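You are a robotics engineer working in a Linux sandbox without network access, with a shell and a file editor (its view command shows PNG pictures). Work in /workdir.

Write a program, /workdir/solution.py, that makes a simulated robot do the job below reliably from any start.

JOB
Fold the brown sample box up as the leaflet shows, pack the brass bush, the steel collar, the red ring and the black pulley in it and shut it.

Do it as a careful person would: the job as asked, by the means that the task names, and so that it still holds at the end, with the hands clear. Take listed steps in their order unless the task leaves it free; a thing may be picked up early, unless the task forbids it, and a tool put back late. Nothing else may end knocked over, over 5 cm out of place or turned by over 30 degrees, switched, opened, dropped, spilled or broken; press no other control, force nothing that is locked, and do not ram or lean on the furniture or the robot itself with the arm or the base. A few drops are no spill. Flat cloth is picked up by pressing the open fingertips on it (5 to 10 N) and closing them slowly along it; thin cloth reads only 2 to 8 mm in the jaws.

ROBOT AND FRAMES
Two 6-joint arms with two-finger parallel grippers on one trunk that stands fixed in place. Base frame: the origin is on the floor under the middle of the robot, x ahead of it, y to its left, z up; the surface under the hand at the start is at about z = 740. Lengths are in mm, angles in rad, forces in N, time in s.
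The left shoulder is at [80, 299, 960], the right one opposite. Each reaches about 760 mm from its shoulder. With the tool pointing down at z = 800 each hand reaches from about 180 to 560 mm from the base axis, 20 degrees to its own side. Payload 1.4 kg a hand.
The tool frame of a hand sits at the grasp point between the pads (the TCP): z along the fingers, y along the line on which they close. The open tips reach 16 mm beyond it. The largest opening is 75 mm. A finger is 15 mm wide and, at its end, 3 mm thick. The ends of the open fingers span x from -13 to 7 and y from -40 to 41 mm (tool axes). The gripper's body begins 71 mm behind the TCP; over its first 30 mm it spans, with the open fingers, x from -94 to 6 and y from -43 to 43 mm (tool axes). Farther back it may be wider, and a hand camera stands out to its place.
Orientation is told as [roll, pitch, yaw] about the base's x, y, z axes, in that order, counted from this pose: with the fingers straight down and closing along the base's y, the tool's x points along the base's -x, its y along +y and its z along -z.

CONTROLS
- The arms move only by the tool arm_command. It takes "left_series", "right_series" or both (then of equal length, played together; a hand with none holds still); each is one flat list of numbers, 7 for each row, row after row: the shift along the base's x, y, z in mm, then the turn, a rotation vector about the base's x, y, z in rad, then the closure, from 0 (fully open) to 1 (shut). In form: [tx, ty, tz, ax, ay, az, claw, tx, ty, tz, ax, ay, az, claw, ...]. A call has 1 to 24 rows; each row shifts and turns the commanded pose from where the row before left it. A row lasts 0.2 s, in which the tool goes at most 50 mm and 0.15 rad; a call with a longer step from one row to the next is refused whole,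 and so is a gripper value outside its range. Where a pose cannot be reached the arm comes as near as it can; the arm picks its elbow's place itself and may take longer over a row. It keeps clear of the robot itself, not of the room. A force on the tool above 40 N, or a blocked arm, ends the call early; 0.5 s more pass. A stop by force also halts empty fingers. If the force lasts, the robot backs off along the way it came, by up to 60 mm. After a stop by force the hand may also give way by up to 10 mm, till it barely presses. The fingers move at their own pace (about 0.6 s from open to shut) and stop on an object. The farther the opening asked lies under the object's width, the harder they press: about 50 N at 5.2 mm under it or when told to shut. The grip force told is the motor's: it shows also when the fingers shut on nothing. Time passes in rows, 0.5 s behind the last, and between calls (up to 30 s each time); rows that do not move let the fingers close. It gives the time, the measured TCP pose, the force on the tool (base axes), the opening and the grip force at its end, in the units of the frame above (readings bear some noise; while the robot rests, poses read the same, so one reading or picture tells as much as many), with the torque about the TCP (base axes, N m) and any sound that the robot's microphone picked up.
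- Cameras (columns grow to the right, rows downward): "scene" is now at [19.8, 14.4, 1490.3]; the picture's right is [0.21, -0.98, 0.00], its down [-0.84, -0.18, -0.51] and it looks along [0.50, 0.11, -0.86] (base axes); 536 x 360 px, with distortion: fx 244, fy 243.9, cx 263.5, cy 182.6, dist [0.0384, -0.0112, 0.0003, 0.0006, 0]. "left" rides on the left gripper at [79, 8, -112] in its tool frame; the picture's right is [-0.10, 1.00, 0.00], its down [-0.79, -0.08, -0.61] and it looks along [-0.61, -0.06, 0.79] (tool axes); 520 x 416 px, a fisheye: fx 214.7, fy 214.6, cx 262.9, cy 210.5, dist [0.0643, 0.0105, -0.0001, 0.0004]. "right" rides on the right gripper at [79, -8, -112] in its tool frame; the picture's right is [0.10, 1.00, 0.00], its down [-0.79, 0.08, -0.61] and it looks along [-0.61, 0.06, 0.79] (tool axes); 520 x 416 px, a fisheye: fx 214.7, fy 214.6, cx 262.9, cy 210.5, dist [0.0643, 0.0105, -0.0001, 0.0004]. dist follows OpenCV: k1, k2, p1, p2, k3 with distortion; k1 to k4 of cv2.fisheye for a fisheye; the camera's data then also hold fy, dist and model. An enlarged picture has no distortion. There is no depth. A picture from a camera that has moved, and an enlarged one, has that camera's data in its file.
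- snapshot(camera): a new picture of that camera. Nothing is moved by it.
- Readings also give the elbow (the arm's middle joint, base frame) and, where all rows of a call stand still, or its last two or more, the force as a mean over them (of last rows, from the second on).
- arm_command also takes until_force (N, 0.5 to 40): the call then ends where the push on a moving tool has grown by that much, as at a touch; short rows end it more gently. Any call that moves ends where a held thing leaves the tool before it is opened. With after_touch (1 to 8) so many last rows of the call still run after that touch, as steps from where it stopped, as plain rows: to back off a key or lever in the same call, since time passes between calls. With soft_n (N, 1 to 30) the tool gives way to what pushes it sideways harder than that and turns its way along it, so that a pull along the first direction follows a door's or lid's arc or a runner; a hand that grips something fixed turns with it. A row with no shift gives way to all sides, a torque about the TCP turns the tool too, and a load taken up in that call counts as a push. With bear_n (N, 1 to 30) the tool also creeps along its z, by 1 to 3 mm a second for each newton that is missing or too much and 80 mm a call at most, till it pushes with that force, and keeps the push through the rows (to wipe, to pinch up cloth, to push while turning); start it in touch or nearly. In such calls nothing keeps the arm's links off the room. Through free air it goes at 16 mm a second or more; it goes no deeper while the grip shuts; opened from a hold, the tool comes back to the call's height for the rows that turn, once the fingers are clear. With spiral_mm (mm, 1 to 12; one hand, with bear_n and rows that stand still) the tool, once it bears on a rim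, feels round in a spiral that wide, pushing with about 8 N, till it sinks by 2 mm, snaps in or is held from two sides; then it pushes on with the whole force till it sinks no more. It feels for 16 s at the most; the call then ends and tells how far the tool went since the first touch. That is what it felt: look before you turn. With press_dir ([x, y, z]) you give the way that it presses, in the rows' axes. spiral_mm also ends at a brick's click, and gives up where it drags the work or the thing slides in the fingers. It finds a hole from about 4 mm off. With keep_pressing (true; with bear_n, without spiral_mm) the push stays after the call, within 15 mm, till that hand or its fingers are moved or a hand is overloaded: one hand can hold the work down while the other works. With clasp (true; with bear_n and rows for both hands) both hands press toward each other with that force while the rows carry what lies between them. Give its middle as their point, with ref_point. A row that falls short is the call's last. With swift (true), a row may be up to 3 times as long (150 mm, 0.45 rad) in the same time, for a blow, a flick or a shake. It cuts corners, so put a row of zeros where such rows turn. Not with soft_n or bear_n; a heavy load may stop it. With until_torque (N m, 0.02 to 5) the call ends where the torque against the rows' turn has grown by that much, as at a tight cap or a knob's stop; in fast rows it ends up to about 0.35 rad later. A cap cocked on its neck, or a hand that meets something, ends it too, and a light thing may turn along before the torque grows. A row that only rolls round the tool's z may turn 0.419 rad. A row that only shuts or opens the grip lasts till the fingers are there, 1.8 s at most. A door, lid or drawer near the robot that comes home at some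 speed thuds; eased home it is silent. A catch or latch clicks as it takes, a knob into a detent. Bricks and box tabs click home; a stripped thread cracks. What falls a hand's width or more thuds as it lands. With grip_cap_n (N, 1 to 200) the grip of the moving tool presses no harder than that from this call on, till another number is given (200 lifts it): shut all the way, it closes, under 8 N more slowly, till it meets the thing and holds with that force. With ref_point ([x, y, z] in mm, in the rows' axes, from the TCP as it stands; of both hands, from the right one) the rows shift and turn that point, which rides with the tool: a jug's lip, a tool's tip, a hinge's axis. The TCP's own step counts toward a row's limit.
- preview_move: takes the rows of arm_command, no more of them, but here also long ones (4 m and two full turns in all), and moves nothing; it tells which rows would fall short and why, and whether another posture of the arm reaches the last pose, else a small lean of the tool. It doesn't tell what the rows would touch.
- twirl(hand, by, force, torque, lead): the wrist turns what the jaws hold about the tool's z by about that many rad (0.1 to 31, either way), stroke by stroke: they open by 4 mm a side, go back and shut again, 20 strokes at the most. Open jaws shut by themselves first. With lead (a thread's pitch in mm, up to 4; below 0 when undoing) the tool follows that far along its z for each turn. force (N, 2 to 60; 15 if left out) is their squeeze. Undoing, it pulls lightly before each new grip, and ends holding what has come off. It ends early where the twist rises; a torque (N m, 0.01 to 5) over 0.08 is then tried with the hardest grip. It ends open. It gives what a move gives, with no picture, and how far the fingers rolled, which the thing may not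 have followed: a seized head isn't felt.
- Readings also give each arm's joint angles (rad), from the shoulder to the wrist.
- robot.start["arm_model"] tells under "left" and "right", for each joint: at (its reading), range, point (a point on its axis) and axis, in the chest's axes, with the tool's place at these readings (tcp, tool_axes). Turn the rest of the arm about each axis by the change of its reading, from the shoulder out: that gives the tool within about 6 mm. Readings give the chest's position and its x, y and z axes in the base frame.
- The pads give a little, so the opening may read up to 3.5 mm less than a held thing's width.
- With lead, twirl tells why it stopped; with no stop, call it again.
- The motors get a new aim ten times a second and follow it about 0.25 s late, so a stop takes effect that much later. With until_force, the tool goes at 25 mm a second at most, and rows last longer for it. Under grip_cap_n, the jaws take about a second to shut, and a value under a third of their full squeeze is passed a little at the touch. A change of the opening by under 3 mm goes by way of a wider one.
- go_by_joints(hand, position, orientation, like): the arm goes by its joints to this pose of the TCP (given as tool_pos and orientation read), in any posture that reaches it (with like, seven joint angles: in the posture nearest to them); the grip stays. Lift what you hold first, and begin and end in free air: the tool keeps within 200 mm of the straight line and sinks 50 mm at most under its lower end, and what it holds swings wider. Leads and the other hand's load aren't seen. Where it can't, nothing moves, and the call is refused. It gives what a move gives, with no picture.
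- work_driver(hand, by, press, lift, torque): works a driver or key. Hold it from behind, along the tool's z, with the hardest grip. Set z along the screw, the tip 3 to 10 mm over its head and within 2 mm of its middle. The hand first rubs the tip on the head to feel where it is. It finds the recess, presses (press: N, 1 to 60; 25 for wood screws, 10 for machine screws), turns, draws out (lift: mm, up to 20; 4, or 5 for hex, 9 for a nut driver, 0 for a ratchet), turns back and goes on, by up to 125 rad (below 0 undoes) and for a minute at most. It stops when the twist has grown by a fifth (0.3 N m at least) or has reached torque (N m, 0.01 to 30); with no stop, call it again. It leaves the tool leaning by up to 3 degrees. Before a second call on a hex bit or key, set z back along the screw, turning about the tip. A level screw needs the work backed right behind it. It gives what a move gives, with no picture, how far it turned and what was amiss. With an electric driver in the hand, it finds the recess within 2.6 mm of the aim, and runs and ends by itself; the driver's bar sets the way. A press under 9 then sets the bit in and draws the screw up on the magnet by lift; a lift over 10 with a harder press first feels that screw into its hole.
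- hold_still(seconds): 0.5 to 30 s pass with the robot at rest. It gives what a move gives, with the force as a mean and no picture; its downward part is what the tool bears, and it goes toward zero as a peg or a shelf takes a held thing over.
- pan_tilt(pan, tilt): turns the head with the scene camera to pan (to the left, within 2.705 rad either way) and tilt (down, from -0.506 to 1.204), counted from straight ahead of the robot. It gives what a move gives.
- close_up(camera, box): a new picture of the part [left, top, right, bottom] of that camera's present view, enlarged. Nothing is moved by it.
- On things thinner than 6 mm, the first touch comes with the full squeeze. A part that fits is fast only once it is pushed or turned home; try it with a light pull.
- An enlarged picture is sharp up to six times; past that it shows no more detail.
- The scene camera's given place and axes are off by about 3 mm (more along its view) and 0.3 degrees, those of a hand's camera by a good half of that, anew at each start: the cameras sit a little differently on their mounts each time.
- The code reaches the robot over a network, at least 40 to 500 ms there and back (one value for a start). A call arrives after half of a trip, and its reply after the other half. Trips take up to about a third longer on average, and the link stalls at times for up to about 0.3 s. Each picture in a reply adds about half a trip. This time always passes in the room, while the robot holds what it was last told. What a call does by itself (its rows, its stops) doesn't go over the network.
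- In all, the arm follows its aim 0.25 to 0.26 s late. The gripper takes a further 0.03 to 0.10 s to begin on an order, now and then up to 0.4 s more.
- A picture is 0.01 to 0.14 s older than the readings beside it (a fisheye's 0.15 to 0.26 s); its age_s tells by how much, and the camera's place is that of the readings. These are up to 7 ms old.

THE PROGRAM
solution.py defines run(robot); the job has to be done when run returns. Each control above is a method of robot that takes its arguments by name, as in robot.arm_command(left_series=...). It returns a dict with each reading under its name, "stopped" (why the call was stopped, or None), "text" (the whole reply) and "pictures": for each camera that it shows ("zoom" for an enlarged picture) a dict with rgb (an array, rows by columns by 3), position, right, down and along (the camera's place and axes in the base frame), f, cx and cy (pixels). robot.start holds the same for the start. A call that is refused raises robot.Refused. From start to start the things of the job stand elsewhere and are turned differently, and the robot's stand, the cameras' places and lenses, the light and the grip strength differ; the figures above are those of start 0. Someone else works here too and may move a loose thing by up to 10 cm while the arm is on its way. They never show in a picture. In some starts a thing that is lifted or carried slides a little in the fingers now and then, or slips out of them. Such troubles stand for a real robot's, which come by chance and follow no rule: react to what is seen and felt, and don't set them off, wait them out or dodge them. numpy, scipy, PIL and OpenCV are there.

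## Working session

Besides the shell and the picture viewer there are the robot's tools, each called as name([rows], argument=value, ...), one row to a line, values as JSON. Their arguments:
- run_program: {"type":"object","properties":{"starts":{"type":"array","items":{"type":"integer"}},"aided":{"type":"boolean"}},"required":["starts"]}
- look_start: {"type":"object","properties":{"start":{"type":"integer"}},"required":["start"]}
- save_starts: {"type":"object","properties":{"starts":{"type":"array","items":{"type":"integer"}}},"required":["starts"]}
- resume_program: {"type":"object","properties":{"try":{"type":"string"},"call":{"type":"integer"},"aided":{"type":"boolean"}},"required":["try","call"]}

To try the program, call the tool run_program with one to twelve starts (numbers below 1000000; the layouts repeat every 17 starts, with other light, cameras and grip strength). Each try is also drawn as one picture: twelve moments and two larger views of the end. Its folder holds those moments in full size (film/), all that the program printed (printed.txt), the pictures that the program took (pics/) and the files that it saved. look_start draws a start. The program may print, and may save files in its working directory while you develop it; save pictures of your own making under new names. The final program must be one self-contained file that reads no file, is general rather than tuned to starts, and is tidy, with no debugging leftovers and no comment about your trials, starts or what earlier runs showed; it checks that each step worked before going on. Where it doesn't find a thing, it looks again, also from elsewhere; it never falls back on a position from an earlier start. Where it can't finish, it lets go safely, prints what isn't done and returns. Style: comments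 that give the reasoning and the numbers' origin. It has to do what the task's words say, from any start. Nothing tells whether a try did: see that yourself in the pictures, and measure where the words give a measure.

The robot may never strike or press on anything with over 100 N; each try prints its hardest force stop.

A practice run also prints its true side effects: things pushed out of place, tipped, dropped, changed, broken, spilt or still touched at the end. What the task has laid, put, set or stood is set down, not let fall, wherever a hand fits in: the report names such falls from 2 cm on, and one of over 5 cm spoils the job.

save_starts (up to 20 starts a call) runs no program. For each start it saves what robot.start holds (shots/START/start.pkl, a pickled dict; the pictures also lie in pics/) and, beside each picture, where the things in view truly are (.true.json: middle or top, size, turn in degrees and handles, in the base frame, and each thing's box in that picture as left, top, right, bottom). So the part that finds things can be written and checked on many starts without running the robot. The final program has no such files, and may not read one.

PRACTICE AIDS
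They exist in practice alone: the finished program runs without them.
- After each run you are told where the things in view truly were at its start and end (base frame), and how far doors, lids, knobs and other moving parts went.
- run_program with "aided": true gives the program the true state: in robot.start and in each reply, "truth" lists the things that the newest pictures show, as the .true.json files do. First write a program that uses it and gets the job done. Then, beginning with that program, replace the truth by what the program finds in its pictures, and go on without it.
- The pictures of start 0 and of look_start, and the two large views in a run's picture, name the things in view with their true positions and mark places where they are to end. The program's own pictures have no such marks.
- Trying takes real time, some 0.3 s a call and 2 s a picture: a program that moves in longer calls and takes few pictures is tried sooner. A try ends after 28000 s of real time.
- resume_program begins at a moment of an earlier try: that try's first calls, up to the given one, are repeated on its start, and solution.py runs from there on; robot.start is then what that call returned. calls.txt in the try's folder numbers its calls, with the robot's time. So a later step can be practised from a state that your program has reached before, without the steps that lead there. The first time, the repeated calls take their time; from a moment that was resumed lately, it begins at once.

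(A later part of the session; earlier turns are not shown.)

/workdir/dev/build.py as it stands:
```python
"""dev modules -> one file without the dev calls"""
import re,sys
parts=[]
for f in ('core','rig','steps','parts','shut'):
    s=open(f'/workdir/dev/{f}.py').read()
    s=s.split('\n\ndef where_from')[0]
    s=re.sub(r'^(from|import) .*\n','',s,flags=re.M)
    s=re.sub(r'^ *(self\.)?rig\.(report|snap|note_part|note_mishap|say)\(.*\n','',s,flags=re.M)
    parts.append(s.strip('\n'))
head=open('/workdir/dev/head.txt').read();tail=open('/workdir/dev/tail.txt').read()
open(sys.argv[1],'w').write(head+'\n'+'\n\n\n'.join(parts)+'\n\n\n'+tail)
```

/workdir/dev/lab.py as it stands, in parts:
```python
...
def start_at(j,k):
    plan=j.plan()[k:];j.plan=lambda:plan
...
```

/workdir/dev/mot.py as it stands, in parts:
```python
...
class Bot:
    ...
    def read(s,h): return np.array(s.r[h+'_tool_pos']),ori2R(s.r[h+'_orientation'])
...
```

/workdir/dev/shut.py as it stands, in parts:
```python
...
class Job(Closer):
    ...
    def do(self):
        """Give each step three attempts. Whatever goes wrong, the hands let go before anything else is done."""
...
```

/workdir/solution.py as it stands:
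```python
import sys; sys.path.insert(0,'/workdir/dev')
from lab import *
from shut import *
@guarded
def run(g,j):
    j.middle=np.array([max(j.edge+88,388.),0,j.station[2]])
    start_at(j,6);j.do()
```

```bash
cd /workdir; grep -v "^  look" runs/092_start130/log.txt | cut -c1-130 | head -40; python3 dev/build.py solution.py; cat > dev/lint.py <<'E'
import ast,sys,builtins
src=open(sys.argv[1]).read();t=ast.parse(src)
for f in ast.walk(t):
    if isinstance(f,ast.FunctionDef):
        st={n.id for n in ast.walk(f) if isinstance(n,ast.Name) and isinstance(n.ctx,ast.Store)}|{a.arg for a in f.args.args}|{h.name for h in ast.walk(f) if isinstance(h,ast.ExceptHandler) and h.name}
        ld={n.id for n in ast.walk(f) if isinstance(n,ast.Name) and isinstance(n.ctx,ast.Load)}
        u=st-ld-{'_'}
        if u: print('unused',f.name,u)
names={n.id for n in ast.walk(t) if isinstance(n,ast.Name) and isinstance(n.ctx,ast.Load)}|{n.attr for n in ast.walk(t) if isinstance(n,ast.Attribute) and isinstance(n.ctx,ast.Load)}
for n in ast.walk(t):
    if isinstance(n,(ast.FunctionDef,ast.ClassDef)) and n.name not in names and not n.name.startswith('__'): print('never used',n.name)
    if isinstance(n,ast.Attribute) and isinstance(n.ctx,ast.Store) and n.attr not in names: print('attr unused',n.attr)
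defined={n.id for n in ast.walk(t) if isinstance(n,ast.Name) and isinstance(n.ctx,ast.Store)}|{n.name for n in ast.walk(t) if isinstance(n,(ast.FunctionDef,ast.ClassDef,ast.ExceptHandler))}|{a.arg for a in ast.walk(t) if isinstance(a,ast.arg)}|{(a.asname or a.name) for a in ast.walk(t) if isinstance(a,ast.alias)}|set(dir(builtins))
print('undefined',{n.id for n in ast.walk(t) if isinstance(n,ast.Name)}-defined)
print('unused globals',{n.id for b in t.body if isinstance(b,ast.Assign) for n in ast.walk(b) if isinstance(n,ast.Name) and isinstance(n.ctx,ast.Store)}-names)
E
python3 dev/lint.py solution.py; grep -nE "report|note_|\.say|snap\(" solution.py
```

```text
resumed 0.27 /workdir/runs/091_start130/state.pkl call 846
  !! 846 == fill
  !! 848 brass bush left 1.00
    848 part brass bush left [419.2 287.4  -0. ] err [-6.8  8.4] true z (10.0, 0)
  ?? 848 the brass bush is out of reach
  !! 851 brass bush scene 0.50
  !! 852 brass bush left 1.00
    852 part brass bush left [422.6 281.8   0. ] err [-3.4  2.8] true z (10.0, 0)
    858 pinched front w8.7 g54 F [0.5 0.5 0.9] M [ 0.7 -0.6 -0.5] fe-=89.7 s-=88.7 fr=89.8 to=79.6 in=100.9 s+=88.7
  !! 868 brass bush left 1.00
    868 part brass bush left [419.7 283.8   0. ] err [-6.3  4.8] true z (10.0, 0)
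    871 ground -2.2 brass bush w66.0 g0 F [-0.4  0.   3.1] M [ 0.9  0.3 -0.1] 
  !! 871 brass bush left 1.00
    871 part brass bush left [420.6 283.7   0. ] err [-5.4  4.7] true z (10.0, 0)
    876 gripped brass bush w26.9 g55 F [-0.2  0.8  0.3] M [ 0.   0.3 -0.3] 
    880 set 1.5 brass bush w26.9 g55 F [-1.7 -1.3  6.2] M [ 1.  -0.3  0.2] 
  !! 884 brass bush left 1.00
    884 part brass bush left [385.8 342.8   0. ] err [-7.2  6.8] true z (10.0, 0)
    890 pinched front w8.7 g54 F [-1.7 -1.7  0.6] M [ 1.  -2.   0.1] s-=88.7 fr=89.7 to=78.6 in=101.8 s+=88.7
  !! 900 brass bush left 1.00
    900 part brass bush left [385.5 341.9  -0. ] err [-7.5  5.9] true z (10.0, 0)
    903 ground -1.7 brass bush w66.0 g0 F [-0.3 -0.9  4.4] M [1.1 0.6 0.7] 
  !! 903 brass bush left 1.00
    903 part brass bush left [385.8 341.9  -0. ] err [-7.2  5.9] true z (10.0, 0)
    908 gripped brass bush w27.1 g55 F [-0.1  0.2 -0.2] M [0.3 0.4 0.2] 
    915 set 1.8 brass bush w27.1 g56 F [-0.9  3.1  4.1] M [-1.3  0.2 -0.2] 
  !! 919 brass bush left 1.00
    919 part brass bush left [339.8  39.4   3. ] err [-5.2  0.4] true z (13.0, 0)
  !! 923 brass bush right 1.00
    923 part brass bush right [341.9  41.1   3. ] err [-3.1  2.1] true z (13.0, 0)
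  !! 923 steel collar right 1.00
    923 part steel collar right [421.1 -29.3   3. ] err [-3.9  2.7] true z (11.0, 0)
  !! 923 red ring right 1.00
    923 part red ring right [356.1 -29.3   3. ] err [-2.9  1.7] true z (12.0, 0)
  !! 923 black pulley right 1.00
    923 part black pulley right [419.2  28.9   3. ] err [-3.8  1.9] true z (12.0, 0)
  !! 924 == shut
    931 pinched front w8.7 g55 F [-1.9 -0.7  1.2] M [0.5 0.2 0.4] fe-=89.6 s-=88.7 fr=89.9 to=77.6 in=102.8 s+=88.7
    938 astride lid w55.2 g1 F [-1.8  0.8  0.5] M [-0.4 -0.1  0. ] s-=88.7 w-=86.0 li=25.4 fl=79.0 ba=90.5 be-=90.0 s+=88.7
    946 far wing 4.7 lid w55.2 g1 F [-0.9  1.1  0.2] M [-0.3 -0.6  0.3] s-=88.7 w-=84.8 li=31.0 fl=79.0 ba=90.5 be-=90.0 w+=88.7 b
never used run
undefined set()
unused globals set()
1696:                # The touch that ends this move is reported as a stop.
```

run_program(starts=[204,205,206,207,208,209,210,211,212,213,214,215])

```text
start 204: the program ran to its end; ended at 1126 s after 661 calls; force stops 1, the hardest at 40 N; side effects: none; picture: runs/093_start204/film.png
truly, at the start (base frame, mm): brown sample box middle [463.0, 143.0, 741.0], turned 170.0 degrees; brass bush middle [308.0, 501.0, 750.0], turned 49.0 degrees; brown sample box inside top [463.0, 141.0, 743.0], turned 170.0 degrees; steel collar middle [524.0, -161.0, 748.0], turned 71.0 degrees; red ring middle [423.0, -233.0, 749.0], turned 56.0 degrees; black pulley middle [324.0, 431.0, 749.0], turned 2.0 degrees; brown sample box right front ear middle [367.0, 264.0, 741.0], turned to -0.0 degrees (shut 90.0, open 0.0); brown sample box right side middle [349.0, 163.0, 741.0], turned to 0.0 degrees (shut 90.0, open 0.0); brown sample box front wall middle [481.0, 242.0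, 741.0], turned to -0.0 degrees (shut 90.0, open 0.0); brown sample box wall top middle [485.0, 269.0, 741.0], turned to -0.0 degrees (shut 90.0, open 0.0); brown sample box inner wall middle [490.0, 296.0, 741.0], turned to 0.0 degrees (shut 90.0, open 0.0); brown sample box right back ear middle [332.0, 64.0, 741.0], turned to 0.0 degrees (shut 90.0, open 0.0); brown sample box lid flap middle [413.0, -140.0, 741.0], turned to 0.0 degrees (shut 90.0, open 0.0); brown sample box back wall middle [446.0, 44.0, 741.0], turned to -0.0 degrees (shut 90.0, open 0.0); brown sample box left front ear middle [595.0, 224.0, 741.0], turned to -0.0 degrees (shut 90.0, open 0.0); brown sample box right lid wing middle [325.0, -35.0, 741.0], turned to 0.0 degrees (shut 90.0, open 0.0)
truly, at the end (base frame, mm): brown sample box wall top middle [401.0, 81.0, 790.0], turned to 79.6 degrees (shut 90.0, open 0.0); brown sample box front wall middle [401.0, 85.0, 766.0], turned to 89.5 degrees (shut 90.0, open 0.0); brown sample box inner wall middle [401.0, 78.0, 767.0], turned to 99.4 degrees (shut 90.0, open 0.0); brown sample box back wall middle [400.0, -68.0, 766.0], turned to 90.4 degrees (shut 90.0, open 0.0); brown sample box right side middle [309.0, 8.0, 766.0], turned to 89.5 degrees (shut 90.0, open 0.0); brown sample box right lid wing middle [313.0, 6.0, 768.0], turned to 87.8 degrees (shut 90.0, open 0.0); brown sample box lid middle [401.0, 3.0, 786.0], turned to 92.2 degrees (shut 90.0, open 0.0); brown sample box left side middle [492.0, 8.0, 766.0], turned to 89.5 degrees (shut 90.0, open 0.0)
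truly, parts that move: brown sample box right front ear turns from 90 (shut) to 0 (open) degrees: -0 at the start, -2 to 137.1 on the way, 89.6 at the end; brown sample box right side turns from 90 (shut) to 0 (open) degrees: 0 at the start, 0 to 135.9 on the way, 89.5 at the end; brown sample box front wall turns from 90 (shut) to 0 (open) degrees: -0 at the start, -0.1 to 92.1 on the way, 89.5 at the end; brown sample box wall top turns from 90 (shut) to 0 (open) degrees: -0 at the start, -0.2 to 98.2 on the way, 79.6 at the end; brown sample box inner wall turns from 90 (shut) to 0 (open) degrees: 0 at the start, 0 to 107.7 on the way, 99.4 at the end; brown sample box right back ear turns from 90 (shut) to 0 (open) degrees: 0 at the start, -2.1 to 135 on the way, 90.3 at the end; brown sample box lid flap turns from 90 (shut) to 0 (open) degrees: 0 at the start, 0 to 141.5 on the way, 88.1 at the end; brown sample box back wall turns from 90 (shut) to 0 (open) degrees: -0 at the start, -2.2 to 90.5 on the way, 90.4 at the end
The box is folded, packed and shut.

start 205: the program ran to its end; ended at 1236 s after 629 calls; force stops 0; side effects: none; picture: runs/093_start205/film.png
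truly, at the start (base frame, mm): brown sample box middle [422.0, 85.0, 741.0], turned 154.0 degrees; brass bush middle [466.0, 335.0, 750.0], turned 19.0 degrees; brown sample box inside top [421.0, 84.0, 743.0], turned 154.0 degrees; steel collar middle [650.0, -270.0, 748.0], turned -135.0 degrees; red ring middle [504.0, -323.0, 749.0], turned 139.0 degrees; black pulley middle [615.0, 423.0, 749.0], turned 102.0 degrees; brown sample box lid middle [337.0, -92.0, 741.0], turned to -0.0 degrees (shut 90.0, open 0.0); brown sample box right front ear middle [362.0, 227.0, 741.0], turned to -0.0 degrees (shut 90.0, open 0.0); brown sample box right side middle [318.0, 135.0, 741.0], turned to 0.0 degrees (shut 90.0, open 0.0); brown sample box lid flap middle [298.0, -174.0, 741.0], turned to 0.0 degrees (shut 90.0, open 0.0); brown sample box right lid wing middle [241.0, -49.0, 741.0], turned to 0.0 degrees (shut 90.0, open 0.0); brown sample box front wall middle [466.0, 176.0, 741.0], turned to -0.0 degrees (shut 90.0, open 0.0); brown sample box back wall middle [378.0, -6.0, 741.0], turned to -0.0 degrees (shut 90.0, open 0.0); brown sample box left lid wing middle [431.0, -140.0, 741.0], turned to 0.0 degrees (shut 90.0, open 0.0); brown sample box wall top middle [478.0, 201.0, 741.0], turned to -0.0 degrees (shut 90.0, open 0.0); brown sample box inner wall middle [489.0, 225.0, 741.0], turned to -0.0 degrees (shut 90.0, open 0.0)
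truly, at the end (base frame, mm): brown sample box inside top [395.0, 11.0, 743.0], turned 176.0 degrees; brown sample box wall top middle [401.0, 86.0, 790.0], turned to 79.7 degrees (shut 90.0, open 0.0); brown sample box front wall middle [401.0, 90.0, 766.0], turned to 89.5 degrees (shut 90.0, open 0.0); brown sample box inner wall middle [401.0, 82.0, 767.0], turned to 99.3 degrees (shut 90.0, open 0.0); brown sample box back wall middle [390.0, -63.0, 766.0], turned to 90.5 degrees (shut 90.0, open 0.0); brown sample box right side middle [304.0, 20.0, 766.0], turned to 89.5 degrees (shut 90.0, open 0.0); brown sample box right lid wing middle [308.0, 17.0, 768.0], turned to 87.8 degrees (shut 90.0, open 0.0); brown sample box lid middle [395.0, 8.0, 786.0], turned to 92.1 degrees (shut 90.0, open 0.0); brown sample box left side middle [487.0, 6.0, 766.0], turned to 89.5 degrees (shut 90.0, open 0.0)
truly, parts that move: brown sample box lid turns from 90 (shut) to 0 (open) degrees: -0 at the start, -1.8 to 92.1 on the way, 92.1 at the end; brown sample box right front ear turns from 90 (shut) to 0 (open) degrees: -0 at the start, -4.7 to 136.8 on the way, 89.6 at the end; brown sample box right side turns from 90 (shut) to 0 (open) degrees: 0 at the start, 0 to 137.9 on the way, 89.5 at the end; brown sample box lid flap turns from 90 (shut) to 0 (open) degrees: 0 at the start, 0 to 139.4 on the way, 88.2 at the end; brown sample box right lid wing turns from 90 (shut) to 0 (open) degrees: 0 at the start, 0 to 136.8 on the way, 87.8 at the end; brown sample box front wall turns from 90 (shut) to 0 (open) degrees: -0 at the start, -0 to 91.8 on the way, 89.5 at the end; brown sample box back wall turns from 90 (shut) to 0 (open) degrees: -0 at the start, -2.2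 to 90.6 on the way, 90.5 at the end; brown sample box left lid wing turns from 90 (shut) to 0 (open) degrees: 0 at the start, 0 to 139.2 on the way, 87.8 at the end
The box is folded, packed and shut.

start 206: the program ran to its end; ended at 1233 s after 702 calls; force stops 0; side effects: none; picture: runs/093_start206/film.png
truly, at the start (base frame, mm): brown sample box middle [332.0, 170.0, 741.0], turned 169.0 degrees; brass bush middle [294.0, 462.0, 750.0], turned -58.0 degrees; brown sample box inside top [332.0, 168.0, 743.0], turned 169.0 degrees; steel collar middle [545.0, -202.0, 748.0], turned 109.0 degrees; red ring middle [296.0, -292.0, 749.0], turned 160.0 degrees; black pulley middle [521.0, 478.0, 749.0], turned -53.0 degrees; brown sample box front wall middle [352.0, 269.0, 741.0], turned to -0.0 degrees (shut 90.0, open 0.0); brown sample box wall top middle [358.0, 296.0, 741.0], turned to -0.0 degrees (shut 90.0, open 0.0); brown sample box right front ear middle [239.0, 294.0, 741.0], turned to -0.0 degrees (shut 90.0, open 0.0); brown sample box inner wall middle [363.0, 322.0, 741.0], turned to 0.0 degrees (shut 90.0, open 0.0); brown sample box right side middle [219.0, 193.0, 741.0], turned to 0.0 degrees (shut 90.0, open 0.0); brown sample box left front ear middle [466.0, 248.0, 741.0], turned to -0.0 degrees (shut 90.0, open 0.0); brown sample box left side middle [446.0, 147.0, 741.0], turned to 0.0 degrees (shut 90.0, open 0.0); brown sample box back wall middle [312.0, 71.0, 741.0], turned to -0.0 degrees (shut 90.0, open 0.0); brown sample box right back ear middle [199.0, 95.0, 741.0], turned to 0.0 degrees (shut 90.0, open 0.0); brown sample box lid flap middle [275.0, -111.0, 741.0], turned to 0.0 degrees (shut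 90.0, open 0.0)
truly, at the end (base frame, mm): brown sample box inside top [407.0, 18.0, 743.0], turned 174.0 degrees; brown sample box wall top middle [415.0, 93.0, 790.0], turned to 79.4 degrees (shut 90.0, open 0.0); brown sample box front wall middle [415.0, 96.0, 766.0], turned to 89.5 degrees (shut 90.0, open 0.0); brown sample box inner wall middle [414.0, 89.0, 767.0], turned to 99.6 degrees (shut 90.0, open 0.0); brown sample box back wall middle [399.0, -56.0, 766.0], turned to 90.5 degrees (shut 90.0, open 0.0); brown sample box right side middle [316.0, 29.0, 766.0], turned to 89.6 degrees (shut 90.0, open 0.0); brown sample box right lid wing middle [320.0, 26.0, 768.0], turned to 87.8 degrees (shut 90.0, open 0.0); brown sample box lid middle [407.0, 15.0, 786.0], turned to 92.1 degrees (shut 90.0, open 0.0); box leaflet middle [640.0, 166.0, 873.0], turned -90.0 degrees; brown sample box left side middle [498.0, 10.0, 766.0], turned to 89.6 degrees (shut 90.0, open 0.0); stores carton middle [733.0, -312.0, 787.0], turned -87.0 degrees
truly, parts that move: brown sample box front wall turns from 90 (shut) to 0 (open) degrees: -0 at the start, -0.8 to 93.3 on the way, 89.5 at the end; brown sample box wall top turns from 90 (shut) to 0 (open) degrees: -0 at the start, -0.2 to 97.9 on the way, 79.4 at the end; brown sample box right front ear turns from 90 (shut) to 0 (open) degrees: -0 at the start, -4.1 to 137.5 on the way, 89.6 at the end; brown sample box inner wall turns from 90 (shut) to 0 (open) degrees: 0 at the start, 0 to 110.2 on the way, 99.6 at the end; brown sample box right side turns from 90 (shut) to 0 (open) degrees: 0 at the start, 0 to 137.5 on the way, 89.6 at the end; brown sample box left front ear turns from 90 (shut) to 0 (open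) degrees: -0 at the start, -4.7 to 129.9 on the way, 89.6 at the end; brown sample box left side turns from 90 (shut) to 0 (open) degrees: 0 at the start, 0 to 137.9 on the way, 89.6 at the end; brown sample box back wall turns from 90 (shut) to 0 (open) degrees: -0 at the start, -1.5 to 90.6 on the way, 90.5 at the end
The box is folded, packed and shut.

start 207: the program ran to its end; ended at 1153 s after 651 calls; force stops 0; side effects: none; picture: runs/093_start207/film.png
truly, at the start (base frame, mm): brown sample box middle [319.0, 78.0, 741.0], turned 155.0 degrees; brass bush middle [469.0, 347.0, 750.0], turned -89.0 degrees; brown sample box inside top [319.0, 76.0, 743.0], turned 155.0 degrees; steel collar middle [480.0, -337.0, 748.0], turned 39.0 degrees; red ring middle [453.0, -105.0, 749.0], turned -9.0 degrees; black pulley middle [241.0, 291.0, 749.0], turned 36.0 degrees; brown sample box wall top middle [374.0, 193.0, 741.0], turned to -0.0 degrees (shut 90.0, open 0.0); brown sample box inner wall middle [386.0, 218.0, 741.0], turned to -0.0 degrees (shut 90.0, open 0.0); brown sample box front wall middle [362.0, 169.0, 741.0], turned to -0.0 degrees (shut 90.0, open 0.0); brown sample box right front ear middle [259.0, 220.0, 741.0], turned to -0.0 degrees (shut 90.0, open 0.0); brown sample box right side middle [215.0, 127.0, 741.0], turned to 0.0 degrees (shut 90.0, open 0.0); brown sample box left front ear middle [468.0, 121.0, 741.0], turned to -0.0 degrees (shut 90.0, open 0.0); brown sample box left side middle [424.0, 28.0, 741.0], turned to 0.0 degrees (shut 90.0, open 0.0); brown sample box back wall middle [276.0, -13.0, 741.0], turned to -0.0 degrees (shut 90.0, open 0.0); brown sample box right back ear middle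 [172.0, 36.0, 741.0], turned to 0.0 degrees (shut 90.0, open 0.0); brown sample box left back ear middle [381.0, -62.0, 741.0], turned to 0.0 degrees (shut 90.0, open 0.0)
truly, at the end (base frame, mm): brown sample box wall top middle [405.0, 88.0, 790.0], turned to 80.1 degrees (shut 90.0, open 0.0); brown sample box front wall middle [406.0, 91.0, 766.0], turned to 89.5 degrees (shut 90.0, open 0.0); brown sample box inner wall middle [405.0, 84.0, 767.0], turned to 98.9 degrees (shut 90.0, open 0.0); brown sample box back wall middle [396.0, -62.0, 766.0], turned to 90.3 degrees (shut 90.0, open 0.0); brown sample box right side middle [309.0, 20.0, 766.0], turned to 89.5 degrees (shut 90.0, open 0.0); brown sample box right lid wing middle [313.0, 17.0, 768.0], turned to 87.8 degrees (shut 90.0, open 0.0); brown sample box lid middle [401.0, 10.0, 786.0], turned to 92.3 degrees (shut 90.0, open 0.0); brown sample box left side middle [493.0, 9.0, 766.0], turned to 89.5 degrees (shut 90.0, open 0.0)
truly, parts that move: brown sample box wall top turns from 90 (shut) to 0 (open) degrees: -0 at the start, -0.2 to 97.3 on the way, 80.1 at the end; brown sample box inner wall turns from 90 (shut) to 0 (open) degrees: -0 at the start, -0 to 108.8 on the way, 98.9 at the end; brown sample box front wall turns from 90 (shut) to 0 (open) degrees: -0 at the start, -0.8 to 90.6 on the way, 89.5 at the end; brown sample box right front ear turns from 90 (shut) to 0 (open) degrees: -0 at the start, -6.7 to 137.1 on the way, 89.6 at the end; brown sample box right side turns from 90 (shut) to 0 (open) degrees: 0 at the start, 0 to 139.2 on the way, 89.5 at the end; brown sample box left front ear turns from 90 (shut) to 0 (open) degrees: -0 at the start, -6.8 to 134.8 on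 the way, 89.6 at the end; brown sample box left side turns from 90 (shut) to 0 (open) degrees: 0 at the start, 0 to 139.5 on the way, 89.5 at the end; brown sample box back wall turns from 90 (shut) to 0 (open) degrees: -0 at the start, -2.9 to 90.5 on the way, 90.3 at the end
The box is folded, packed and shut.

start 208: the program ran to its end; ended at 1075 s after 662 calls; force stops 0; side effects: none; picture: runs/093_start208/film.png
truly, at the start (base frame, mm): brown sample box middle [420.0, 141.0, 741.0], turned 160.0 degrees; brass bush middle [537.0, 473.0, 750.0], turned -142.0 degrees; brown sample box inside top [419.0, 139.0, 743.0], turned 160.0 degrees; steel collar middle [467.0, -186.0, 748.0], turned 2.0 degrees; red ring middle [365.0, -230.0, 749.0], turned 121.0 degrees; black pulley middle [430.0, 438.0, 749.0], turned -95.0 degrees; brown sample box right lid wing middle [254.0, -11.0, 741.0], turned to 0.0 degrees (shut 90.0, open 0.0); brown sample box right back ear middle [277.0, 85.0, 741.0], turned to 0.0 degrees (shut 90.0, open 0.0); brown sample box lid middle [354.0, -44.0, 741.0], turned to 0.0 degrees (shut 90.0, open 0.0); brown sample box back wall middle [386.0, 46.0, 741.0], turned to -0.0 degrees (shut 90.0, open 0.0); brown sample box lid flap middle [323.0, -130.0, 741.0], turned to 0.0 degrees (shut 90.0, open 0.0); brown sample box right side middle [311.0, 180.0, 741.0], turned to 0.0 degrees (shut 90.0, open 0.0); brown sample box left lid wing middle [452.0, -82.0, 741.0], turned to 0.0 degrees (shut 90.0, open 0.0); brown sample box left back ear middle [495.0, 8.0, 741.0], turned to 0.0 degrees (shut 90.0, open 0.0); brown sample box left side middle [529.0, 102.0, 741.0], turned to 0.0 degrees (shut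 90.0, open 0.0); brown sample box right front ear middle [346.0, 276.0, 741.0], turned to -0.0 degrees (shut 90.0, open 0.0)
truly, at the end (base frame, mm): brown sample box inside top [389.0, 12.0, 743.0], turned 178.0 degrees; brown sample box wall top middle [392.0, 87.0, 790.0], turned to 79.7 degrees (shut 90.0, open 0.0); brown sample box front wall middle [392.0, 91.0, 766.0], turned to 89.5 degrees (shut 90.0, open 0.0); brown sample box inner wall middle [392.0, 84.0, 767.0], turned to 99.4 degrees (shut 90.0, open 0.0); brown sample box back wall middle [386.0, -62.0, 766.0], turned to 90.5 degrees (shut 90.0, open 0.0); brown sample box right side middle [298.0, 18.0, 766.0], turned to 89.5 degrees (shut 90.0, open 0.0); brown sample box right lid wing middle [301.0, 15.0, 768.0], turned to 87.8 degrees (shut 90.0, open 0.0); brown sample box lid middle [389.0, 9.0, 786.0], turned to 92.1 degrees (shut 90.0, open 0.0); brown sample box left side middle [481.0, 10.0, 766.0], turned to 89.5 degrees (shut 90.0, open 0.0); box leaflet middle [688.0, 137.0, 873.0], turned -89.0 degrees
truly, parts that move: brown sample box right lid wing turns from 90 (shut) to 0 (open) degrees: 0 at the start, 0 to 135 on the way, 87.8 at the end; brown sample box right back ear turns from 90 (shut) to 0 (open) degrees: 0 at the start, -6.2 to 134.8 on the way, 91.6 at the end; brown sample box lid turns from 90 (shut) to 0 (open) degrees: 0 at the start, -1.8 to 92.1 on the way, 92.1 at the end; brown sample box back wall turns from 90 (shut) to 0 (open) degrees: -0 at the start, -1.6 to 90.6 on the way, 90.5 at the end; brown sample box lid flap turns from 90 (shut) to 0 (open) degrees: 0 at the start, 0 to 139 on the way, 88.2 at the end; brown sample box right side turns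 from 90 (shut) to 0 (open) degrees: 0 at the start, 0 to 138.7 on the way, 89.5 at the end; brown sample box left lid wing turns from 90 (shut) to 0 (open) degrees: 0 at the start, 0 to 140.2 on the way, 87.8 at the end; brown sample box left back ear turns from 90 (shut) to 0 (open) degrees: 0 at the start, -5.9 to 129.2 on the way, 91.5 at the end
The box is folded, packed and shut.

start 209: the program ran to its end; ended at 1184 s after 731 calls; force stops 0; side effects: none; picture: runs/093_start209/film.png
truly, at the start (base frame, mm): brown sample box middle [451.0, -155.0, 741.0], turned -14.0 degrees; brass bush middle [575.0, 259.0, 750.0], turned 77.0 degrees; brown sample box inside top [452.0, -153.0, 743.0], turned -14.0 degrees; steel collar middle [345.0, -394.0, 748.0], turned -113.0 degrees; red ring middle [648.0, -283.0, 749.0], turned -94.0 degrees; black pulley middle [490.0, 239.0, 749.0], turned 95.0 degrees; brown sample box left lid wing middle [397.0, 64.0, 741.0], turned to 0.0 degrees (shut 90.0, open 0.0); brown sample box left back ear middle [363.0, -30.0, 741.0], turned to 0.0 degrees (shut 90.0, open 0.0); brown sample box left front ear middle [314.0, -227.0, 741.0], turned to -0.0 degrees (shut 90.0, open 0.0); brown sample box left side middle [339.0, -127.0, 741.0], turned to 0.0 degrees (shut 90.0, open 0.0); brown sample box lid middle [499.0, 35.0, 741.0], turned to 0.0 degrees (shut 90.0, open 0.0); brown sample box front wall middle [427.0, -253.0, 741.0], turned to -0.0 degrees (shut 90.0, open 0.0); brown sample box wall top middle [420.0, -279.0, 741.0], turned to -0.0 degrees (shut 90.0, open 0.0); brown sample box inner wall middle [414.0, -306.0, 741.0], turned to 0.0 degrees (shut 90.0, open 0.0); brown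 sample box lid flap middle [521.0, 124.0, 741.0], turned to 0.0 degrees (shut 90.0, open 0.0); brown sample box back wall middle [476.0, -57.0, 741.0], turned to -0.0 degrees (shut 90.0, open 0.0)
truly, at the end (base frame, mm): brown sample box middle [389.0, -8.0, 741.0], turned 4.0 degrees; brown sample box inside top [389.0, -6.0, 743.0], turned 4.0 degrees; brown sample box wall top middle [394.0, -81.0, 790.0], turned to 79.2 degrees (shut 90.0, open 0.0); brown sample box front wall middle [394.0, -85.0, 766.0], turned to 89.5 degrees (shut 90.0, open 0.0); brown sample box inner wall middle [394.0, -78.0, 767.0], turned to 99.8 degrees (shut 90.0, open 0.0); brown sample box left back ear middle [320.0, 61.0, 766.0], turned to 89.8 degrees (shut 90.0, open 0.0); brown sample box back wall middle [384.0, 68.0, 766.0], turned to 90.4 degrees (shut 90.0, open 0.0); brown sample box left side middle [298.0, -14.0, 766.0], turned to 89.5 degrees (shut 90.0, open 0.0); brown sample box left lid wing middle [301.0, -11.0, 768.0], turned to 87.8 degrees (shut 90.0, open 0.0); brown sample box lid middle [389.0, -3.0, 786.0], turned to 92.3 degrees (shut 90.0, open 0.0); brown sample box right side middle [481.0, -2.0, 766.0], turned to 89.5 degrees (shut 90.0, open 0.0)
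truly, parts that move: brown sample box left lid wing turns from 90 (shut) to 0 (open) degrees: 0 at the start, 0 to 138.4 on the way, 87.8 at the end; brown sample box left back ear turns from 90 (shut) to 0 (open) degrees: 0 at the start, -5 to 135.4 on the way, 89.8 at the end; brown sample box left front ear turns from 90 (shut) to 0 (open) degrees: -0 at the start, -4.9 to 137.1 on the way, 89.6 at the end; brown sample box left side turns from 90 (shut) to 0 (open) degrees: 0 at the start, 0 to 138 on the way, 89.5 at the end; brown sample box lid turns from 90 (shut) to 0 (open) degrees: 0 at the start, -1.8 to 92.3 on the way, 92.3 at the end; brown sample box front wall turns from 90 (shut) to 0 (open) degrees: -0 at the start, -1.1 to 91.7 on the way, 89.5 at the end; brown sample box wall top turns from 90 (shut) to 0 (open) degrees: -0 at the start, -0.2 to 97.4 on the way, 79.2 at the end; brown sample box inner wall turns from 90 (shut) to 0 (open) degrees: 0 at the start, 0 to 108.9 on the way, 99.8 at the end
The box is folded, packed and shut.

start 210: the program ran to its end; ended at 1269 s after 711 calls; force stops 0; side effects: none; picture: runs/093_start210/film.png
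truly, at the start (base frame, mm): brown sample box middle [472.0, -99.0, 741.0], turned 176.0 degrees; brass bush middle [430.0, 256.0, 750.0], turned 109.0 degrees; brown sample box inside top [472.0, -101.0, 743.0], turned 176.0 degrees; steel collar middle [669.0, -343.0, 748.0], turned -65.0 degrees; red ring middle [499.0, -455.0, 749.0], turned 100.0 degrees; black pulley middle [582.0, 361.0, 749.0], turned 106.0 degrees; brown sample box right front ear middle [365.0, 12.0, 741.0], turned to -0.0 degrees (shut 90.0, open 0.0); brown sample box right lid wing middle [352.0, -290.0, 741.0], turned to 0.0 degrees (shut 90.0, open 0.0); brown sample box right back ear middle [349.0, -190.0, 741.0], turned to 0.0 degrees (shut 90.0, open 0.0); brown sample box inner wall middle [484.0, 56.0, 741.0], turned to 0.0 degrees (shut 90.0, open 0.0); brown sample box lid middle [457.0, -295.0, 741.0], turned to 0.0 degrees (shut 90.0, open 0.0); brown sample box back wall middle [464.0, -199.0, 741.0], turned to -0.0 degrees (shut 90.0, open 0.0); brown sample box wall top middle [482.0, 29.0, 741.0], turned to -0.0 degrees (shut 90.0, open 0.0); brown sample box right side middle [357.0, -90.0, 741.0], turned to 0.0 degrees (shut 90.0, open 0.0); brown sample box front wall middle [480.0, 2.0, 741.0], turned to -0.0 degrees (shut 90.0, open 0.0); brown sample box lid flap middle [450.0, -385.0, 741.0], turned to 0.0 degrees (shut 90.0, open 0.0)
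truly, at the end (base frame, mm): brown sample box inside top [399.0, 15.0, 743.0], turned 178.0 degrees; brown sample box wall top middle [401.0, 90.0, 790.0], turned to 79.7 degrees (shut 90.0, open 0.0); brown sample box front wall middle [401.0, 93.0, 766.0], turned to 89.5 degrees (shut 90.0, open 0.0); brown sample box inner wall middle [401.0, 86.0, 767.0], turned to 99.3 degrees (shut 90.0, open 0.0); brown sample box back wall middle [396.0, -60.0, 766.0], turned to 90.4 degrees (shut 90.0, open 0.0); brown sample box right side middle [307.0, 19.0, 766.0], turned to 89.5 degrees (shut 90.0, open 0.0); brown sample box right lid wing middle [311.0, 17.0, 768.0], turned to 87.8 degrees (shut 90.0, open 0.0); brown sample box lid middle [399.0, 12.0, 786.0], turned to 92.2 degrees (shut 90.0, open 0.0); brown sample box left side middle [490.0, 13.0, 766.0], turned to 89.5 degrees (shut 90.0, open 0.0)
truly, parts that move: brown sample box right front ear turns from 90 (shut) to 0 (open) degrees: -0 at the start, -5.4 to 137.4 on the way, 89.6 at the end; brown sample box right lid wing turns from 90 (shut) to 0 (open) degrees: 0 at the start, 0 to 140 on the way, 87.8 at the end; brown sample box right back ear turns from 90 (shut) to 0 (open) degrees: 0 at the start, -5.5 to 136.1 on the way, 89.9 at the end; brown sample box inner wall turns from 90 (shut) to 0 (open) degrees: 0 at the start, 0 to 108.1 on the way, 99.3 at the end; brown sample box lid turns from 90 (shut) to 0 (open) degrees: 0 at the start, -1.7 to 92.2 on the way, 92.2 at the end; brown sample box back wall turns from 90 (shut) to 0 (open) degrees: -0 at the start, -2.5 to 90.5 on the way, 90.4 at the end; brown sample box wall top turns from 90 (shut) to 0 (open) degrees: -0 at the start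, -0.6 to 95.1 on the way, 79.7 at the end; brown sample box right side turns from 90 (shut) to 0 (open) degrees: 0 at the start, 0 to 138.3 on the way, 89.5 at the end
The box is folded, packed and shut.

start 211: the program ran to its end; ended at 1018 s after 624 calls; force stops 0; side effects: none; picture: runs/093_start211/film.png
truly, at the start (base frame, mm): brown sample box middle [399.0, -6.0, 741.0], turned 162.0 degrees; brass bush middle [635.0, 208.0, 750.0], turned -150.0 degrees; brown sample box inside top [399.0, -8.0, 743.0], turned 162.0 degrees; steel collar middle [315.0, -366.0, 748.0], turned -100.0 degrees; red ring middle [278.0, -453.0, 749.0], turned -47.0 degrees; black pulley middle [450.0, 275.0, 749.0], turned 121.0 degrees; brown sample box right side middle [289.0, 29.0, 741.0], turned to 0.0 degrees (shut 90.0, open 0.0); brown sample box right front ear middle [320.0, 127.0, 741.0], turned to -0.0 degrees (shut 90.0, open 0.0); brown sample box right back ear middle [259.0, -66.0, 741.0], turned to 0.0 degrees (shut 90.0, open 0.0); brown sample box lid middle [339.0, -193.0, 741.0], turned to 0.0 degrees (shut 90.0, open 0.0); brown sample box right lid wing middle [238.0, -164.0, 741.0], turned to 0.0 degrees (shut 90.0, open 0.0); brown sample box back wall middle [368.0, -102.0, 741.0], turned to -0.0 degrees (shut 90.0, open 0.0); brown sample box front wall middle [430.0, 90.0, 741.0], turned to -0.0 degrees (shut 90.0, open 0.0); brown sample box lid flap middle [312.0, -280.0, 741.0], turned to 0.0 degrees (shut 90.0, open 0.0); brown sample box wall top middle [438.0, 116.0, 741.0], turned to -0.0 degrees (shut 90.0, open 0.0); brown sample box inner wall middle [446.0, 141.0, 741.0], turned to 0.0 degrees (shut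 90.0, open 0.0)
truly, at the end (base frame, mm): brown sample box middle [398.0, 8.0, 741.0], turned -180.0 degrees; brown sample box wall top middle [398.0, 81.0, 790.0], turned to 79.4 degrees (shut 90.0, open 0.0); brown sample box front wall middle [398.0, 84.0, 766.0], turned to 89.5 degrees (shut 90.0, open 0.0); brown sample box inner wall middle [398.0, 77.0, 767.0], turned to 99.6 degrees (shut 90.0, open 0.0); brown sample box back wall middle [399.0, -69.0, 766.0], turned to 90.4 degrees (shut 90.0, open 0.0); brown sample box right side middle [307.0, 7.0, 766.0], turned to 89.5 degrees (shut 90.0, open 0.0); brown sample box right lid wing middle [311.0, 5.0, 768.0], turned to 87.8 degrees (shut 90.0, open 0.0); brown sample box lid middle [398.0, 3.0, 786.0], turned to 92.3 degrees (shut 90.0, open 0.0); brown sample box left side middle [490.0, 8.0, 766.0], turned to 89.5 degrees (shut 90.0, open 0.0)
truly, parts that move: brown sample box right side turns from 90 (shut) to 0 (open) degrees: 0 at the start, 0 to 136.7 on the way, 89.5 at the end; brown sample box right front ear turns from 90 (shut) to 0 (open) degrees: -0 at the start, -3 to 137.6 on the way, 89.7 at the end; brown sample box right back ear turns from 90 (shut) to 0 (open) degrees: 0 at the start, -3.1 to 135.1 on the way, 89.8 at the end; brown sample box lid turns from 90 (shut) to 0 (open) degrees: 0 at the start, -1.9 to 92.3 on the way, 92.3 at the end; brown sample box right lid wing turns from 90 (shut) to 0 (open) degrees: 0 at the start, 0 to 139.1 on the way, 87.8 at the end; brown sample box back wall turns from 90 (shut) to 0 (open) degrees: -0 at the start, -1.3 to 90.5 on the way, 90.4 at the end; brown sample box front wall turns from 90 (shut) to 0 (open) degrees: -0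 at the start, -0.9 to 91.9 on the way, 89.5 at the end; brown sample box lid flap turns from 90 (shut) to 0 (open) degrees: 0 at the start, 0 to 139.5 on the way, 88 at the end
The box is folded, packed and shut.

start 212: the program ran to its end; ended at 1132 s after 678 calls; force stops 0; side effects: none; picture: runs/093_start212/film.png
truly, at the start (base frame, mm): brown sample box middle [317.0, 218.0, 741.0], turned 179.0 degrees; brass bush middle [292.0, 491.0, 750.0], turned -33.0 degrees; brown sample box inside top [317.0, 217.0, 743.0], turned 179.0 degrees; steel collar middle [443.0, -172.0, 748.0], turned -105.0 degrees; red ring middle [325.0, -188.0, 749.0], turned -96.0 degrees; black pulley middle [549.0, 380.0, 749.0], turned -53.0 degrees; brown sample box lid middle [312.0, 22.0, 741.0], turned to 0.0 degrees (shut 90.0, open 0.0); brown sample box right lid wing middle [207.0, 22.0, 741.0], turned to 0.0 degrees (shut 90.0, open 0.0); brown sample box lid flap middle [310.0, -69.0, 741.0], turned to 0.0 degrees (shut 90.0, open 0.0); brown sample box back wall middle [314.0, 118.0, 741.0], turned to -0.0 degrees (shut 90.0, open 0.0); brown sample box right back ear middle [199.0, 121.0, 741.0], turned to 0.0 degrees (shut 90.0, open 0.0); brown sample box front wall middle [319.0, 319.0, 741.0], turned to -0.0 degrees (shut 90.0, open 0.0); brown sample box left lid wing middle [417.0, 17.0, 741.0], turned to 0.0 degrees (shut 90.0, open 0.0); brown sample box wall top middle [320.0, 346.0, 741.0], turned to -0.0 degrees (shut 90.0, open 0.0); brown sample box right front ear middle [204.0, 323.0, 741.0], turned to -0.0 degrees (shut 90.0, open 0.0); brown sample box right side middle [201.0, 221.0, 741.0], turned to 0.0 degrees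 (shut 90.0, open 0.0)
truly, at the end (base frame, mm): brown sample box inside top [394.0, 2.0, 743.0], turned 178.0 degrees; brown sample box wall top middle [396.0, 78.0, 790.0], turned to 80.2 degrees (shut 90.0, open 0.0); brown sample box front wall middle [397.0, 81.0, 766.0], turned to 89.5 degrees (shut 90.0, open 0.0); brown sample box inner wall middle [396.0, 74.0, 767.0], turned to 98.8 degrees (shut 90.0, open 0.0); brown sample box back wall middle [391.0, -72.0, 766.0], turned to 90.5 degrees (shut 90.0, open 0.0); brown sample box right side middle [302.0, 7.0, 766.0], turned to 89.5 degrees (shut 90.0, open 0.0); brown sample box right lid wing middle [306.0, 5.0, 768.0], turned to 87.8 degrees (shut 90.0, open 0.0); brown sample box lid middle [394.0, 0.0, 786.0], turned to 92.2 degrees (shut 90.0, open 0.0); brown sample box left side middle [486.0, 1.0, 766.0], turned to 89.5 degrees (shut 90.0, open 0.0); box leaflet middle [714.0, 170.0, 873.0], turned -90.0 degrees
truly, parts that move: brown sample box lid turns from 90 (shut) to 0 (open) degrees: 0 at the start, -1.8 to 92.2 on the way, 92.2 at the end; brown sample box right lid wing turns from 90 (shut) to 0 (open) degrees: 0 at the start, 0 to 140 on the way, 87.8 at the end; brown sample box lid flap turns from 90 (shut) to 0 (open) degrees: 0 at the start, 0 to 140.1 on the way, 88.2 at the end; brown sample box back wall turns from 90 (shut) to 0 (open) degrees: -0 at the start, -1.1 to 90.5 on the way, 90.5 at the end; brown sample box right back ear turns from 90 (shut) to 0 (open) degrees: 0 at the start, -3.6 to 134.7 on the way, 90 at the end; brown sample box front wall turns from 90 (shut) to 0 (open) degrees: -0 at the start, -0.4 to 91 on the way, 89.5 at the end; brown sample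 box left lid wing turns from 90 (shut) to 0 (open) degrees: 0 at the start, 0 to 137.7 on the way, 87.8 at the end; brown sample box wall top turns from 90 (shut) to 0 (open) degrees: -0 at the start, -0.1 to 96.6 on the way, 80.2 at the end
The box is folded, packed and shut.

start 213: the program ran to its end; ended at 950 s after 571 calls; force stops 0; side effects: none; picture: runs/093_start213/film.png
truly, at the start (base frame, mm): brown sample box middle [445.0, 135.0, 741.0], turned 178.0 degrees; brass bush middle [498.0, 405.0, 750.0], turned -80.0 degrees; brown sample box inside top [445.0, 133.0, 743.0], turned 178.0 degrees; steel collar middle [606.0, -277.0, 748.0], turned -62.0 degrees; red ring middle [363.0, -305.0, 749.0], turned 108.0 degrees; black pulley middle [575.0, 349.0, 749.0], turned -104.0 degrees; brown sample box right lid wing middle [334.0, -61.0, 741.0], turned to 0.0 degrees (shut 90.0, open 0.0); brown sample box lid middle [440.0, -61.0, 741.0], turned to 0.0 degrees (shut 90.0, open 0.0); brown sample box lid flap middle [437.0, -152.0, 741.0], turned to 0.0 degrees (shut 90.0, open 0.0); brown sample box right back ear middle [327.0, 38.0, 741.0], turned to 0.0 degrees (shut 90.0, open 0.0); brown sample box right side middle [329.0, 138.0, 741.0], turned to 0.0 degrees (shut 90.0, open 0.0); brown sample box back wall middle [442.0, 34.0, 741.0], turned to -0.0 degrees (shut 90.0, open 0.0); brown sample box right front ear middle [332.0, 240.0, 741.0], turned to -0.0 degrees (shut 90.0, open 0.0); brown sample box left lid wing middle [545.0, -67.0, 741.0], turned to 0.0 degrees (shut 90.0, open 0.0); brown sample box front wall middle [448.0, 236.0, 741.0], turned to -0.0 degrees (shut 90.0, open 0.0); brown sample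 box wall top middle [448.0, 263.0, 741.0], turned to -0.0 degrees (shut 90.0, open 0.0)
truly, at the end (base frame, mm): brown sample box middle [406.0, 168.0, 741.0], turned 179.0 degrees; brass bush middle [498.0, 405.0, 750.0], turned -80.0 degrees; brown sample box inside top [406.0, 166.0, 743.0], turned 179.0 degrees; steel collar middle [427.0, -403.0, 748.0], turned -80.0 degrees; red ring middle [371.0, -345.0, 749.0], turned 99.0 degrees; black pulley middle [374.0, 425.0, 749.0], turned -28.0 degrees; brown sample box wall top middle [408.0, 241.0, 790.0], turned to 80.1 degrees (shut 90.0, open 0.0); brown sample box front wall middle [408.0, 245.0, 766.0], turned to 89.5 degrees (shut 90.0, open 0.0); brown sample box inner wall middle [408.0, 237.0, 767.0], turned to 98.9 degrees (shut 90.0, open 0.0); brown sample box right side middle [314.0, 170.0, 766.0], turned to 88.7 degrees (shut 90.0, open 0.0); brown sample box lid flap middle [400.0, -115.0, 754.0], turned to 38.1 degrees (shut 90.0, open 0.0); brown sample box right back ear middle [339.0, 89.0, 766.0], turned to 75.5 degrees (shut 90.0, open 0.0); brown sample box left side middle [498.0, 166.0, 766.0], turned to 88.7 degrees (shut 90.0, open 0.0); brown sample box right lid wing middle [311.0, -30.0, 759.0], turned to 78.4 degrees (shut 90.0, open 0.0); brown sample box back wall middle [404.0, 67.0, 742.0], turned to 0.0 degrees (shut 90.0, open 0.0); brown sample box left back ear middle [470.0, 87.0, 766.0], turned to 75.8 degrees (shut 90.0, open 0.0)
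truly, parts that move: brown sample box right lid wing turns from 90 (shut) to 0 (open) degrees: 0 at the start, 0 to 138.4 on the way, 78.4 at the end; brown sample box lid turns from 90 (shut) to 0 (open) degrees: 0 at the start, -0.2 to 1.1 on the way, -0 at the end; brown sample box lid flap turns from 90 (shut) to 0 (open) degrees: 0 at the start, 0 to 83.4 on the way, 38.1 at the end; brown sample box right back ear turns from 90 (shut) to 0 (open) degrees: 0 at the start, -4 to 135.5 on the way, 75.5 at the end; brown sample box right side turns from 90 (shut) to 0 (open) degrees: 0 at the start, 0 to 137.3 on the way, 88.7 at the end; brown sample box back wall turns from 90 (shut) to 0 (open) degrees: -0 at the start, -1.4 to 0.6 on the way, 0 at the end; brown sample box right front ear turns from 90 (shut) to 0 (open) degrees: -0 at the start, -3.9 to 137.5 on the way, 89.6 at the end; brown sample box left lid wing turns from 90 (shut) to 0 (open) degrees: 0 at the start, 0 to 138.8 on the way, 78.9 at the end
Stopped (the flap is not flat between the fingers). Not done: raising the wings and the flap, raising the back wall, packing the parts, shutting the lid.

start 214: the program ran to its end; ended at 1099 s after 619 calls; force stops 0; side effects: none; picture: runs/093_start214/film.png
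truly, at the start (base frame, mm): brown sample box middle [325.0, 171.0, 741.0], turned 160.0 degrees; brass bush middle [602.0, 380.0, 750.0], turned 170.0 degrees; brown sample box inside top [324.0, 169.0, 743.0], turned 160.0 degrees; steel collar middle [348.0, -210.0, 748.0], turned -79.0 degrees; red ring middle [425.0, -268.0, 749.0], turned -60.0 degrees; black pulley middle [412.0, 460.0, 749.0], turned 145.0 degrees; brown sample box lid middle [257.0, -14.0, 741.0], turned to 0.0 degrees (shut 90.0, open 0.0); brown sample box front wall middle [359.0, 265.0, 741.0], turned to -0.0 degrees (shut 90.0, open 0.0); brown sample box wall top middle [369.0, 291.0, 741.0], turned to -0.0 degrees (shut 90.0, open 0.0); brown sample box left lid wing middle [355.0, -53.0, 741.0], turned to 0.0 degrees (shut 90.0, open 0.0); brown sample box lid flap middle [226.0, -99.0, 741.0], turned to 0.0 degrees (shut 90.0, open 0.0); brown sample box back wall middle [290.0, 76.0, 741.0], turned to -0.0 degrees (shut 90.0, open 0.0); brown sample box inner wall middle [378.0, 316.0, 741.0], turned to 0.0 degrees (shut 90.0, open 0.0); brown sample box right front ear middle [252.0, 307.0, 741.0], turned to -0.0 degrees (shut 90.0, open 0.0); brown sample box right side middle [216.0, 211.0, 741.0], turned to 0.0 degrees (shut 90.0, open 0.0); brown sample box right lid wing middle [157.0, 20.0, 741.0], turned to 0.0 degrees (shut 90.0, open 0.0)
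truly, at the end (base frame, mm): brown sample box inside top [405.0, 11.0, 743.0], turned 172.0 degrees; brown sample box wall top middle [415.0, 86.0, 790.0], turned to 79.7 degrees (shut 90.0, open 0.0); brown sample box front wall middle [416.0, 89.0, 766.0], turned to 89.5 degrees (shut 90.0, open 0.0); brown sample box inner wall middle [415.0, 82.0, 767.0], turned to 99.3 degrees (shut 90.0, open 0.0); brown sample box right back ear middle [331.0, -50.0, 766.0], turned to 91.4 degrees (shut 90.0, open 0.0); brown sample box back wall middle [395.0, -63.0, 766.0], turned to 90.2 degrees (shut 90.0, open 0.0); brown sample box right side middle [314.0, 25.0, 766.0], turned to 89.5 degrees (shut 90.0, open 0.0); brown sample box right lid wing middle [318.0, 22.0, 768.0], turned to 87.8 degrees (shut 90.0, open 0.0); brown sample box lid middle [405.0, 8.0, 786.0], turned to 92.4 degrees (shut 90.0, open 0.0); brown sample box left side middle [496.0, 0.0, 766.0], turned to 89.5 degrees (shut 90.0, open 0.0); box leaflet middle [639.0, 103.0, 873.0], turned -92.0 degrees; stores carton middle [733.0, -362.0, 787.0], turned -87.0 degrees
truly, parts that move: brown sample box lid turns from 90 (shut) to 0 (open) degrees: 0 at the start, -1.8 to 92.4 on the way, 92.4 at the end; brown sample box front wall turns from 90 (shut) to 0 (open) degrees: -0 at the start, -1.4 to 91.9 on the way, 89.5 at the end; brown sample box wall top turns from 90 (shut) to 0 (open) degrees: -0 at the start, -0.2 to 97.7 on the way, 79.7 at the end; brown sample box left lid wing turns from 90 (shut) to 0 (open) degrees: 0 at the start, 0 to 139.9 on the way, 87.8 at the end; brown sample box lid flap turns from 90 (shut) to 0 (open) degrees: 0 at the start, 0 to 139.2 on the way, 87.8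 at the end; brown sample box back wall turns from 90 (shut) to 0 (open) degrees: -0 at the start, -1.6 to 90.6 on the way, 90.2 at the end; brown sample box inner wall turns from 90 (shut) to 0 (open) degrees: 0 at the start, 0 to 108.6 on the way, 99.3 at the end; brown sample box right front ear turns from 90 (shut) to 0 (open) degrees: -0 at the start, -0.4 to 137.1 on the way, 89.6 at the end
The box is folded, packed and shut.

start 215: the program ran to its end; ended at 790 s after 503 calls; force stops 0; side effects: none; picture: runs/093_start215/film.png
truly, at the start (base frame, mm): brown sample box middle [439.0, -64.0, 741.0], turned 21.0 degrees; brass bush middle [475.0, 361.0, 750.0], turned -2.0 degrees; brown sample box inside top [438.0, -62.0, 743.0], turned 21.0 degrees; steel collar middle [533.0, -351.0, 748.0], turned -146.0 degrees; red ring middle [325.0, -337.0, 749.0], turned 52.0 degrees; black pulley middle [552.0, 215.0, 749.0], turned -129.0 degrees; brown sample box left front ear middle [367.0, -201.0, 741.0], turned to -0.0 degrees (shut 90.0, open 0.0); brown sample box left side middle [331.0, -105.0, 741.0], turned to 0.0 degrees (shut 90.0, open 0.0); brown sample box front wall middle [474.0, -158.0, 741.0], turned to -0.0 degrees (shut 90.0, open 0.0); brown sample box wall top middle [484.0, -184.0, 741.0], turned to -0.0 degrees (shut 90.0, open 0.0); brown sample box inner wall middle [493.0, -209.0, 741.0], turned to 0.0 degrees (shut 90.0, open 0.0); brown sample box left back ear middle [296.0, -11.0, 741.0], turned to 0.0 degrees (shut 90.0, open 0.0); brown sample box back wall middle [404.0, 30.0, 741.0], turned to -0.0 degrees (shut 90.0, open 0.0); brown sample box right front ear middle [583.0, -119.0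, 741.0], turned to -0.0 degrees (shut 90.0, open 0.0); brown sample box lid flap middle [338.0, 205.0, 741.0], turned to 0.0 degrees (shut 90.0, open 0.0); brown sample box right side middle [547.0, -23.0, 741.0], turned to 0.0 degrees (shut 90.0, open 0.0)
truly, at the end (base frame, mm): brown sample box middle [359.0, -125.0, 742.0], turned -1.0 degrees; brass bush middle [475.0, 361.0, 750.0], turned -2.0 degrees; brown sample box inside top [359.0, -123.0, 743.0], turned -1.0 degrees; steel collar middle [272.0, -379.0, 748.0], turned 140.0 degrees; red ring middle [376.0, -422.0, 749.0], turned 38.0 degrees; black pulley middle [385.0, 346.0, 749.0], turned -152.0 degrees; brown sample box wall top middle [358.0, -199.0, 790.0], turned to 79.5 degrees (shut 90.0, open 0.0); brown sample box front wall middle [358.0, -202.0, 766.0], turned to 89.5 degrees (shut 90.0, open 0.0); brown sample box inner wall middle [358.0, -195.0, 767.0], turned to 99.5 degrees (shut 90.0, open 0.0); brown sample box lid flap middle [363.0, 162.0, 742.0], turned to 0.6 degrees (shut 90.0, open 0.0); brown sample box left side middle [267.0, -124.0, 766.0], turned to 88.7 degrees (shut 90.0, open 0.0); brown sample box left lid wing middle [271.0, 75.0, 759.0], turned to 77.3 degrees (shut 90.0, open 0.0); brown sample box right side middle [451.0, -126.0, 766.0], turned to 88.7 degrees (shut 90.0, open 0.0); brown sample box lid middle [362.0, 71.0, 741.0], turned to 0.0 degrees (shut 90.0, open 0.0); brown sample box left back ear middle [294.0, -44.0, 766.0], turned to 75.5 degrees (shut 90.0, open 0.0); brown sample box right back ear middle [426.0, -45.0, 766.0], turned to 72.9 degrees (shut 90.0, open 0.0)
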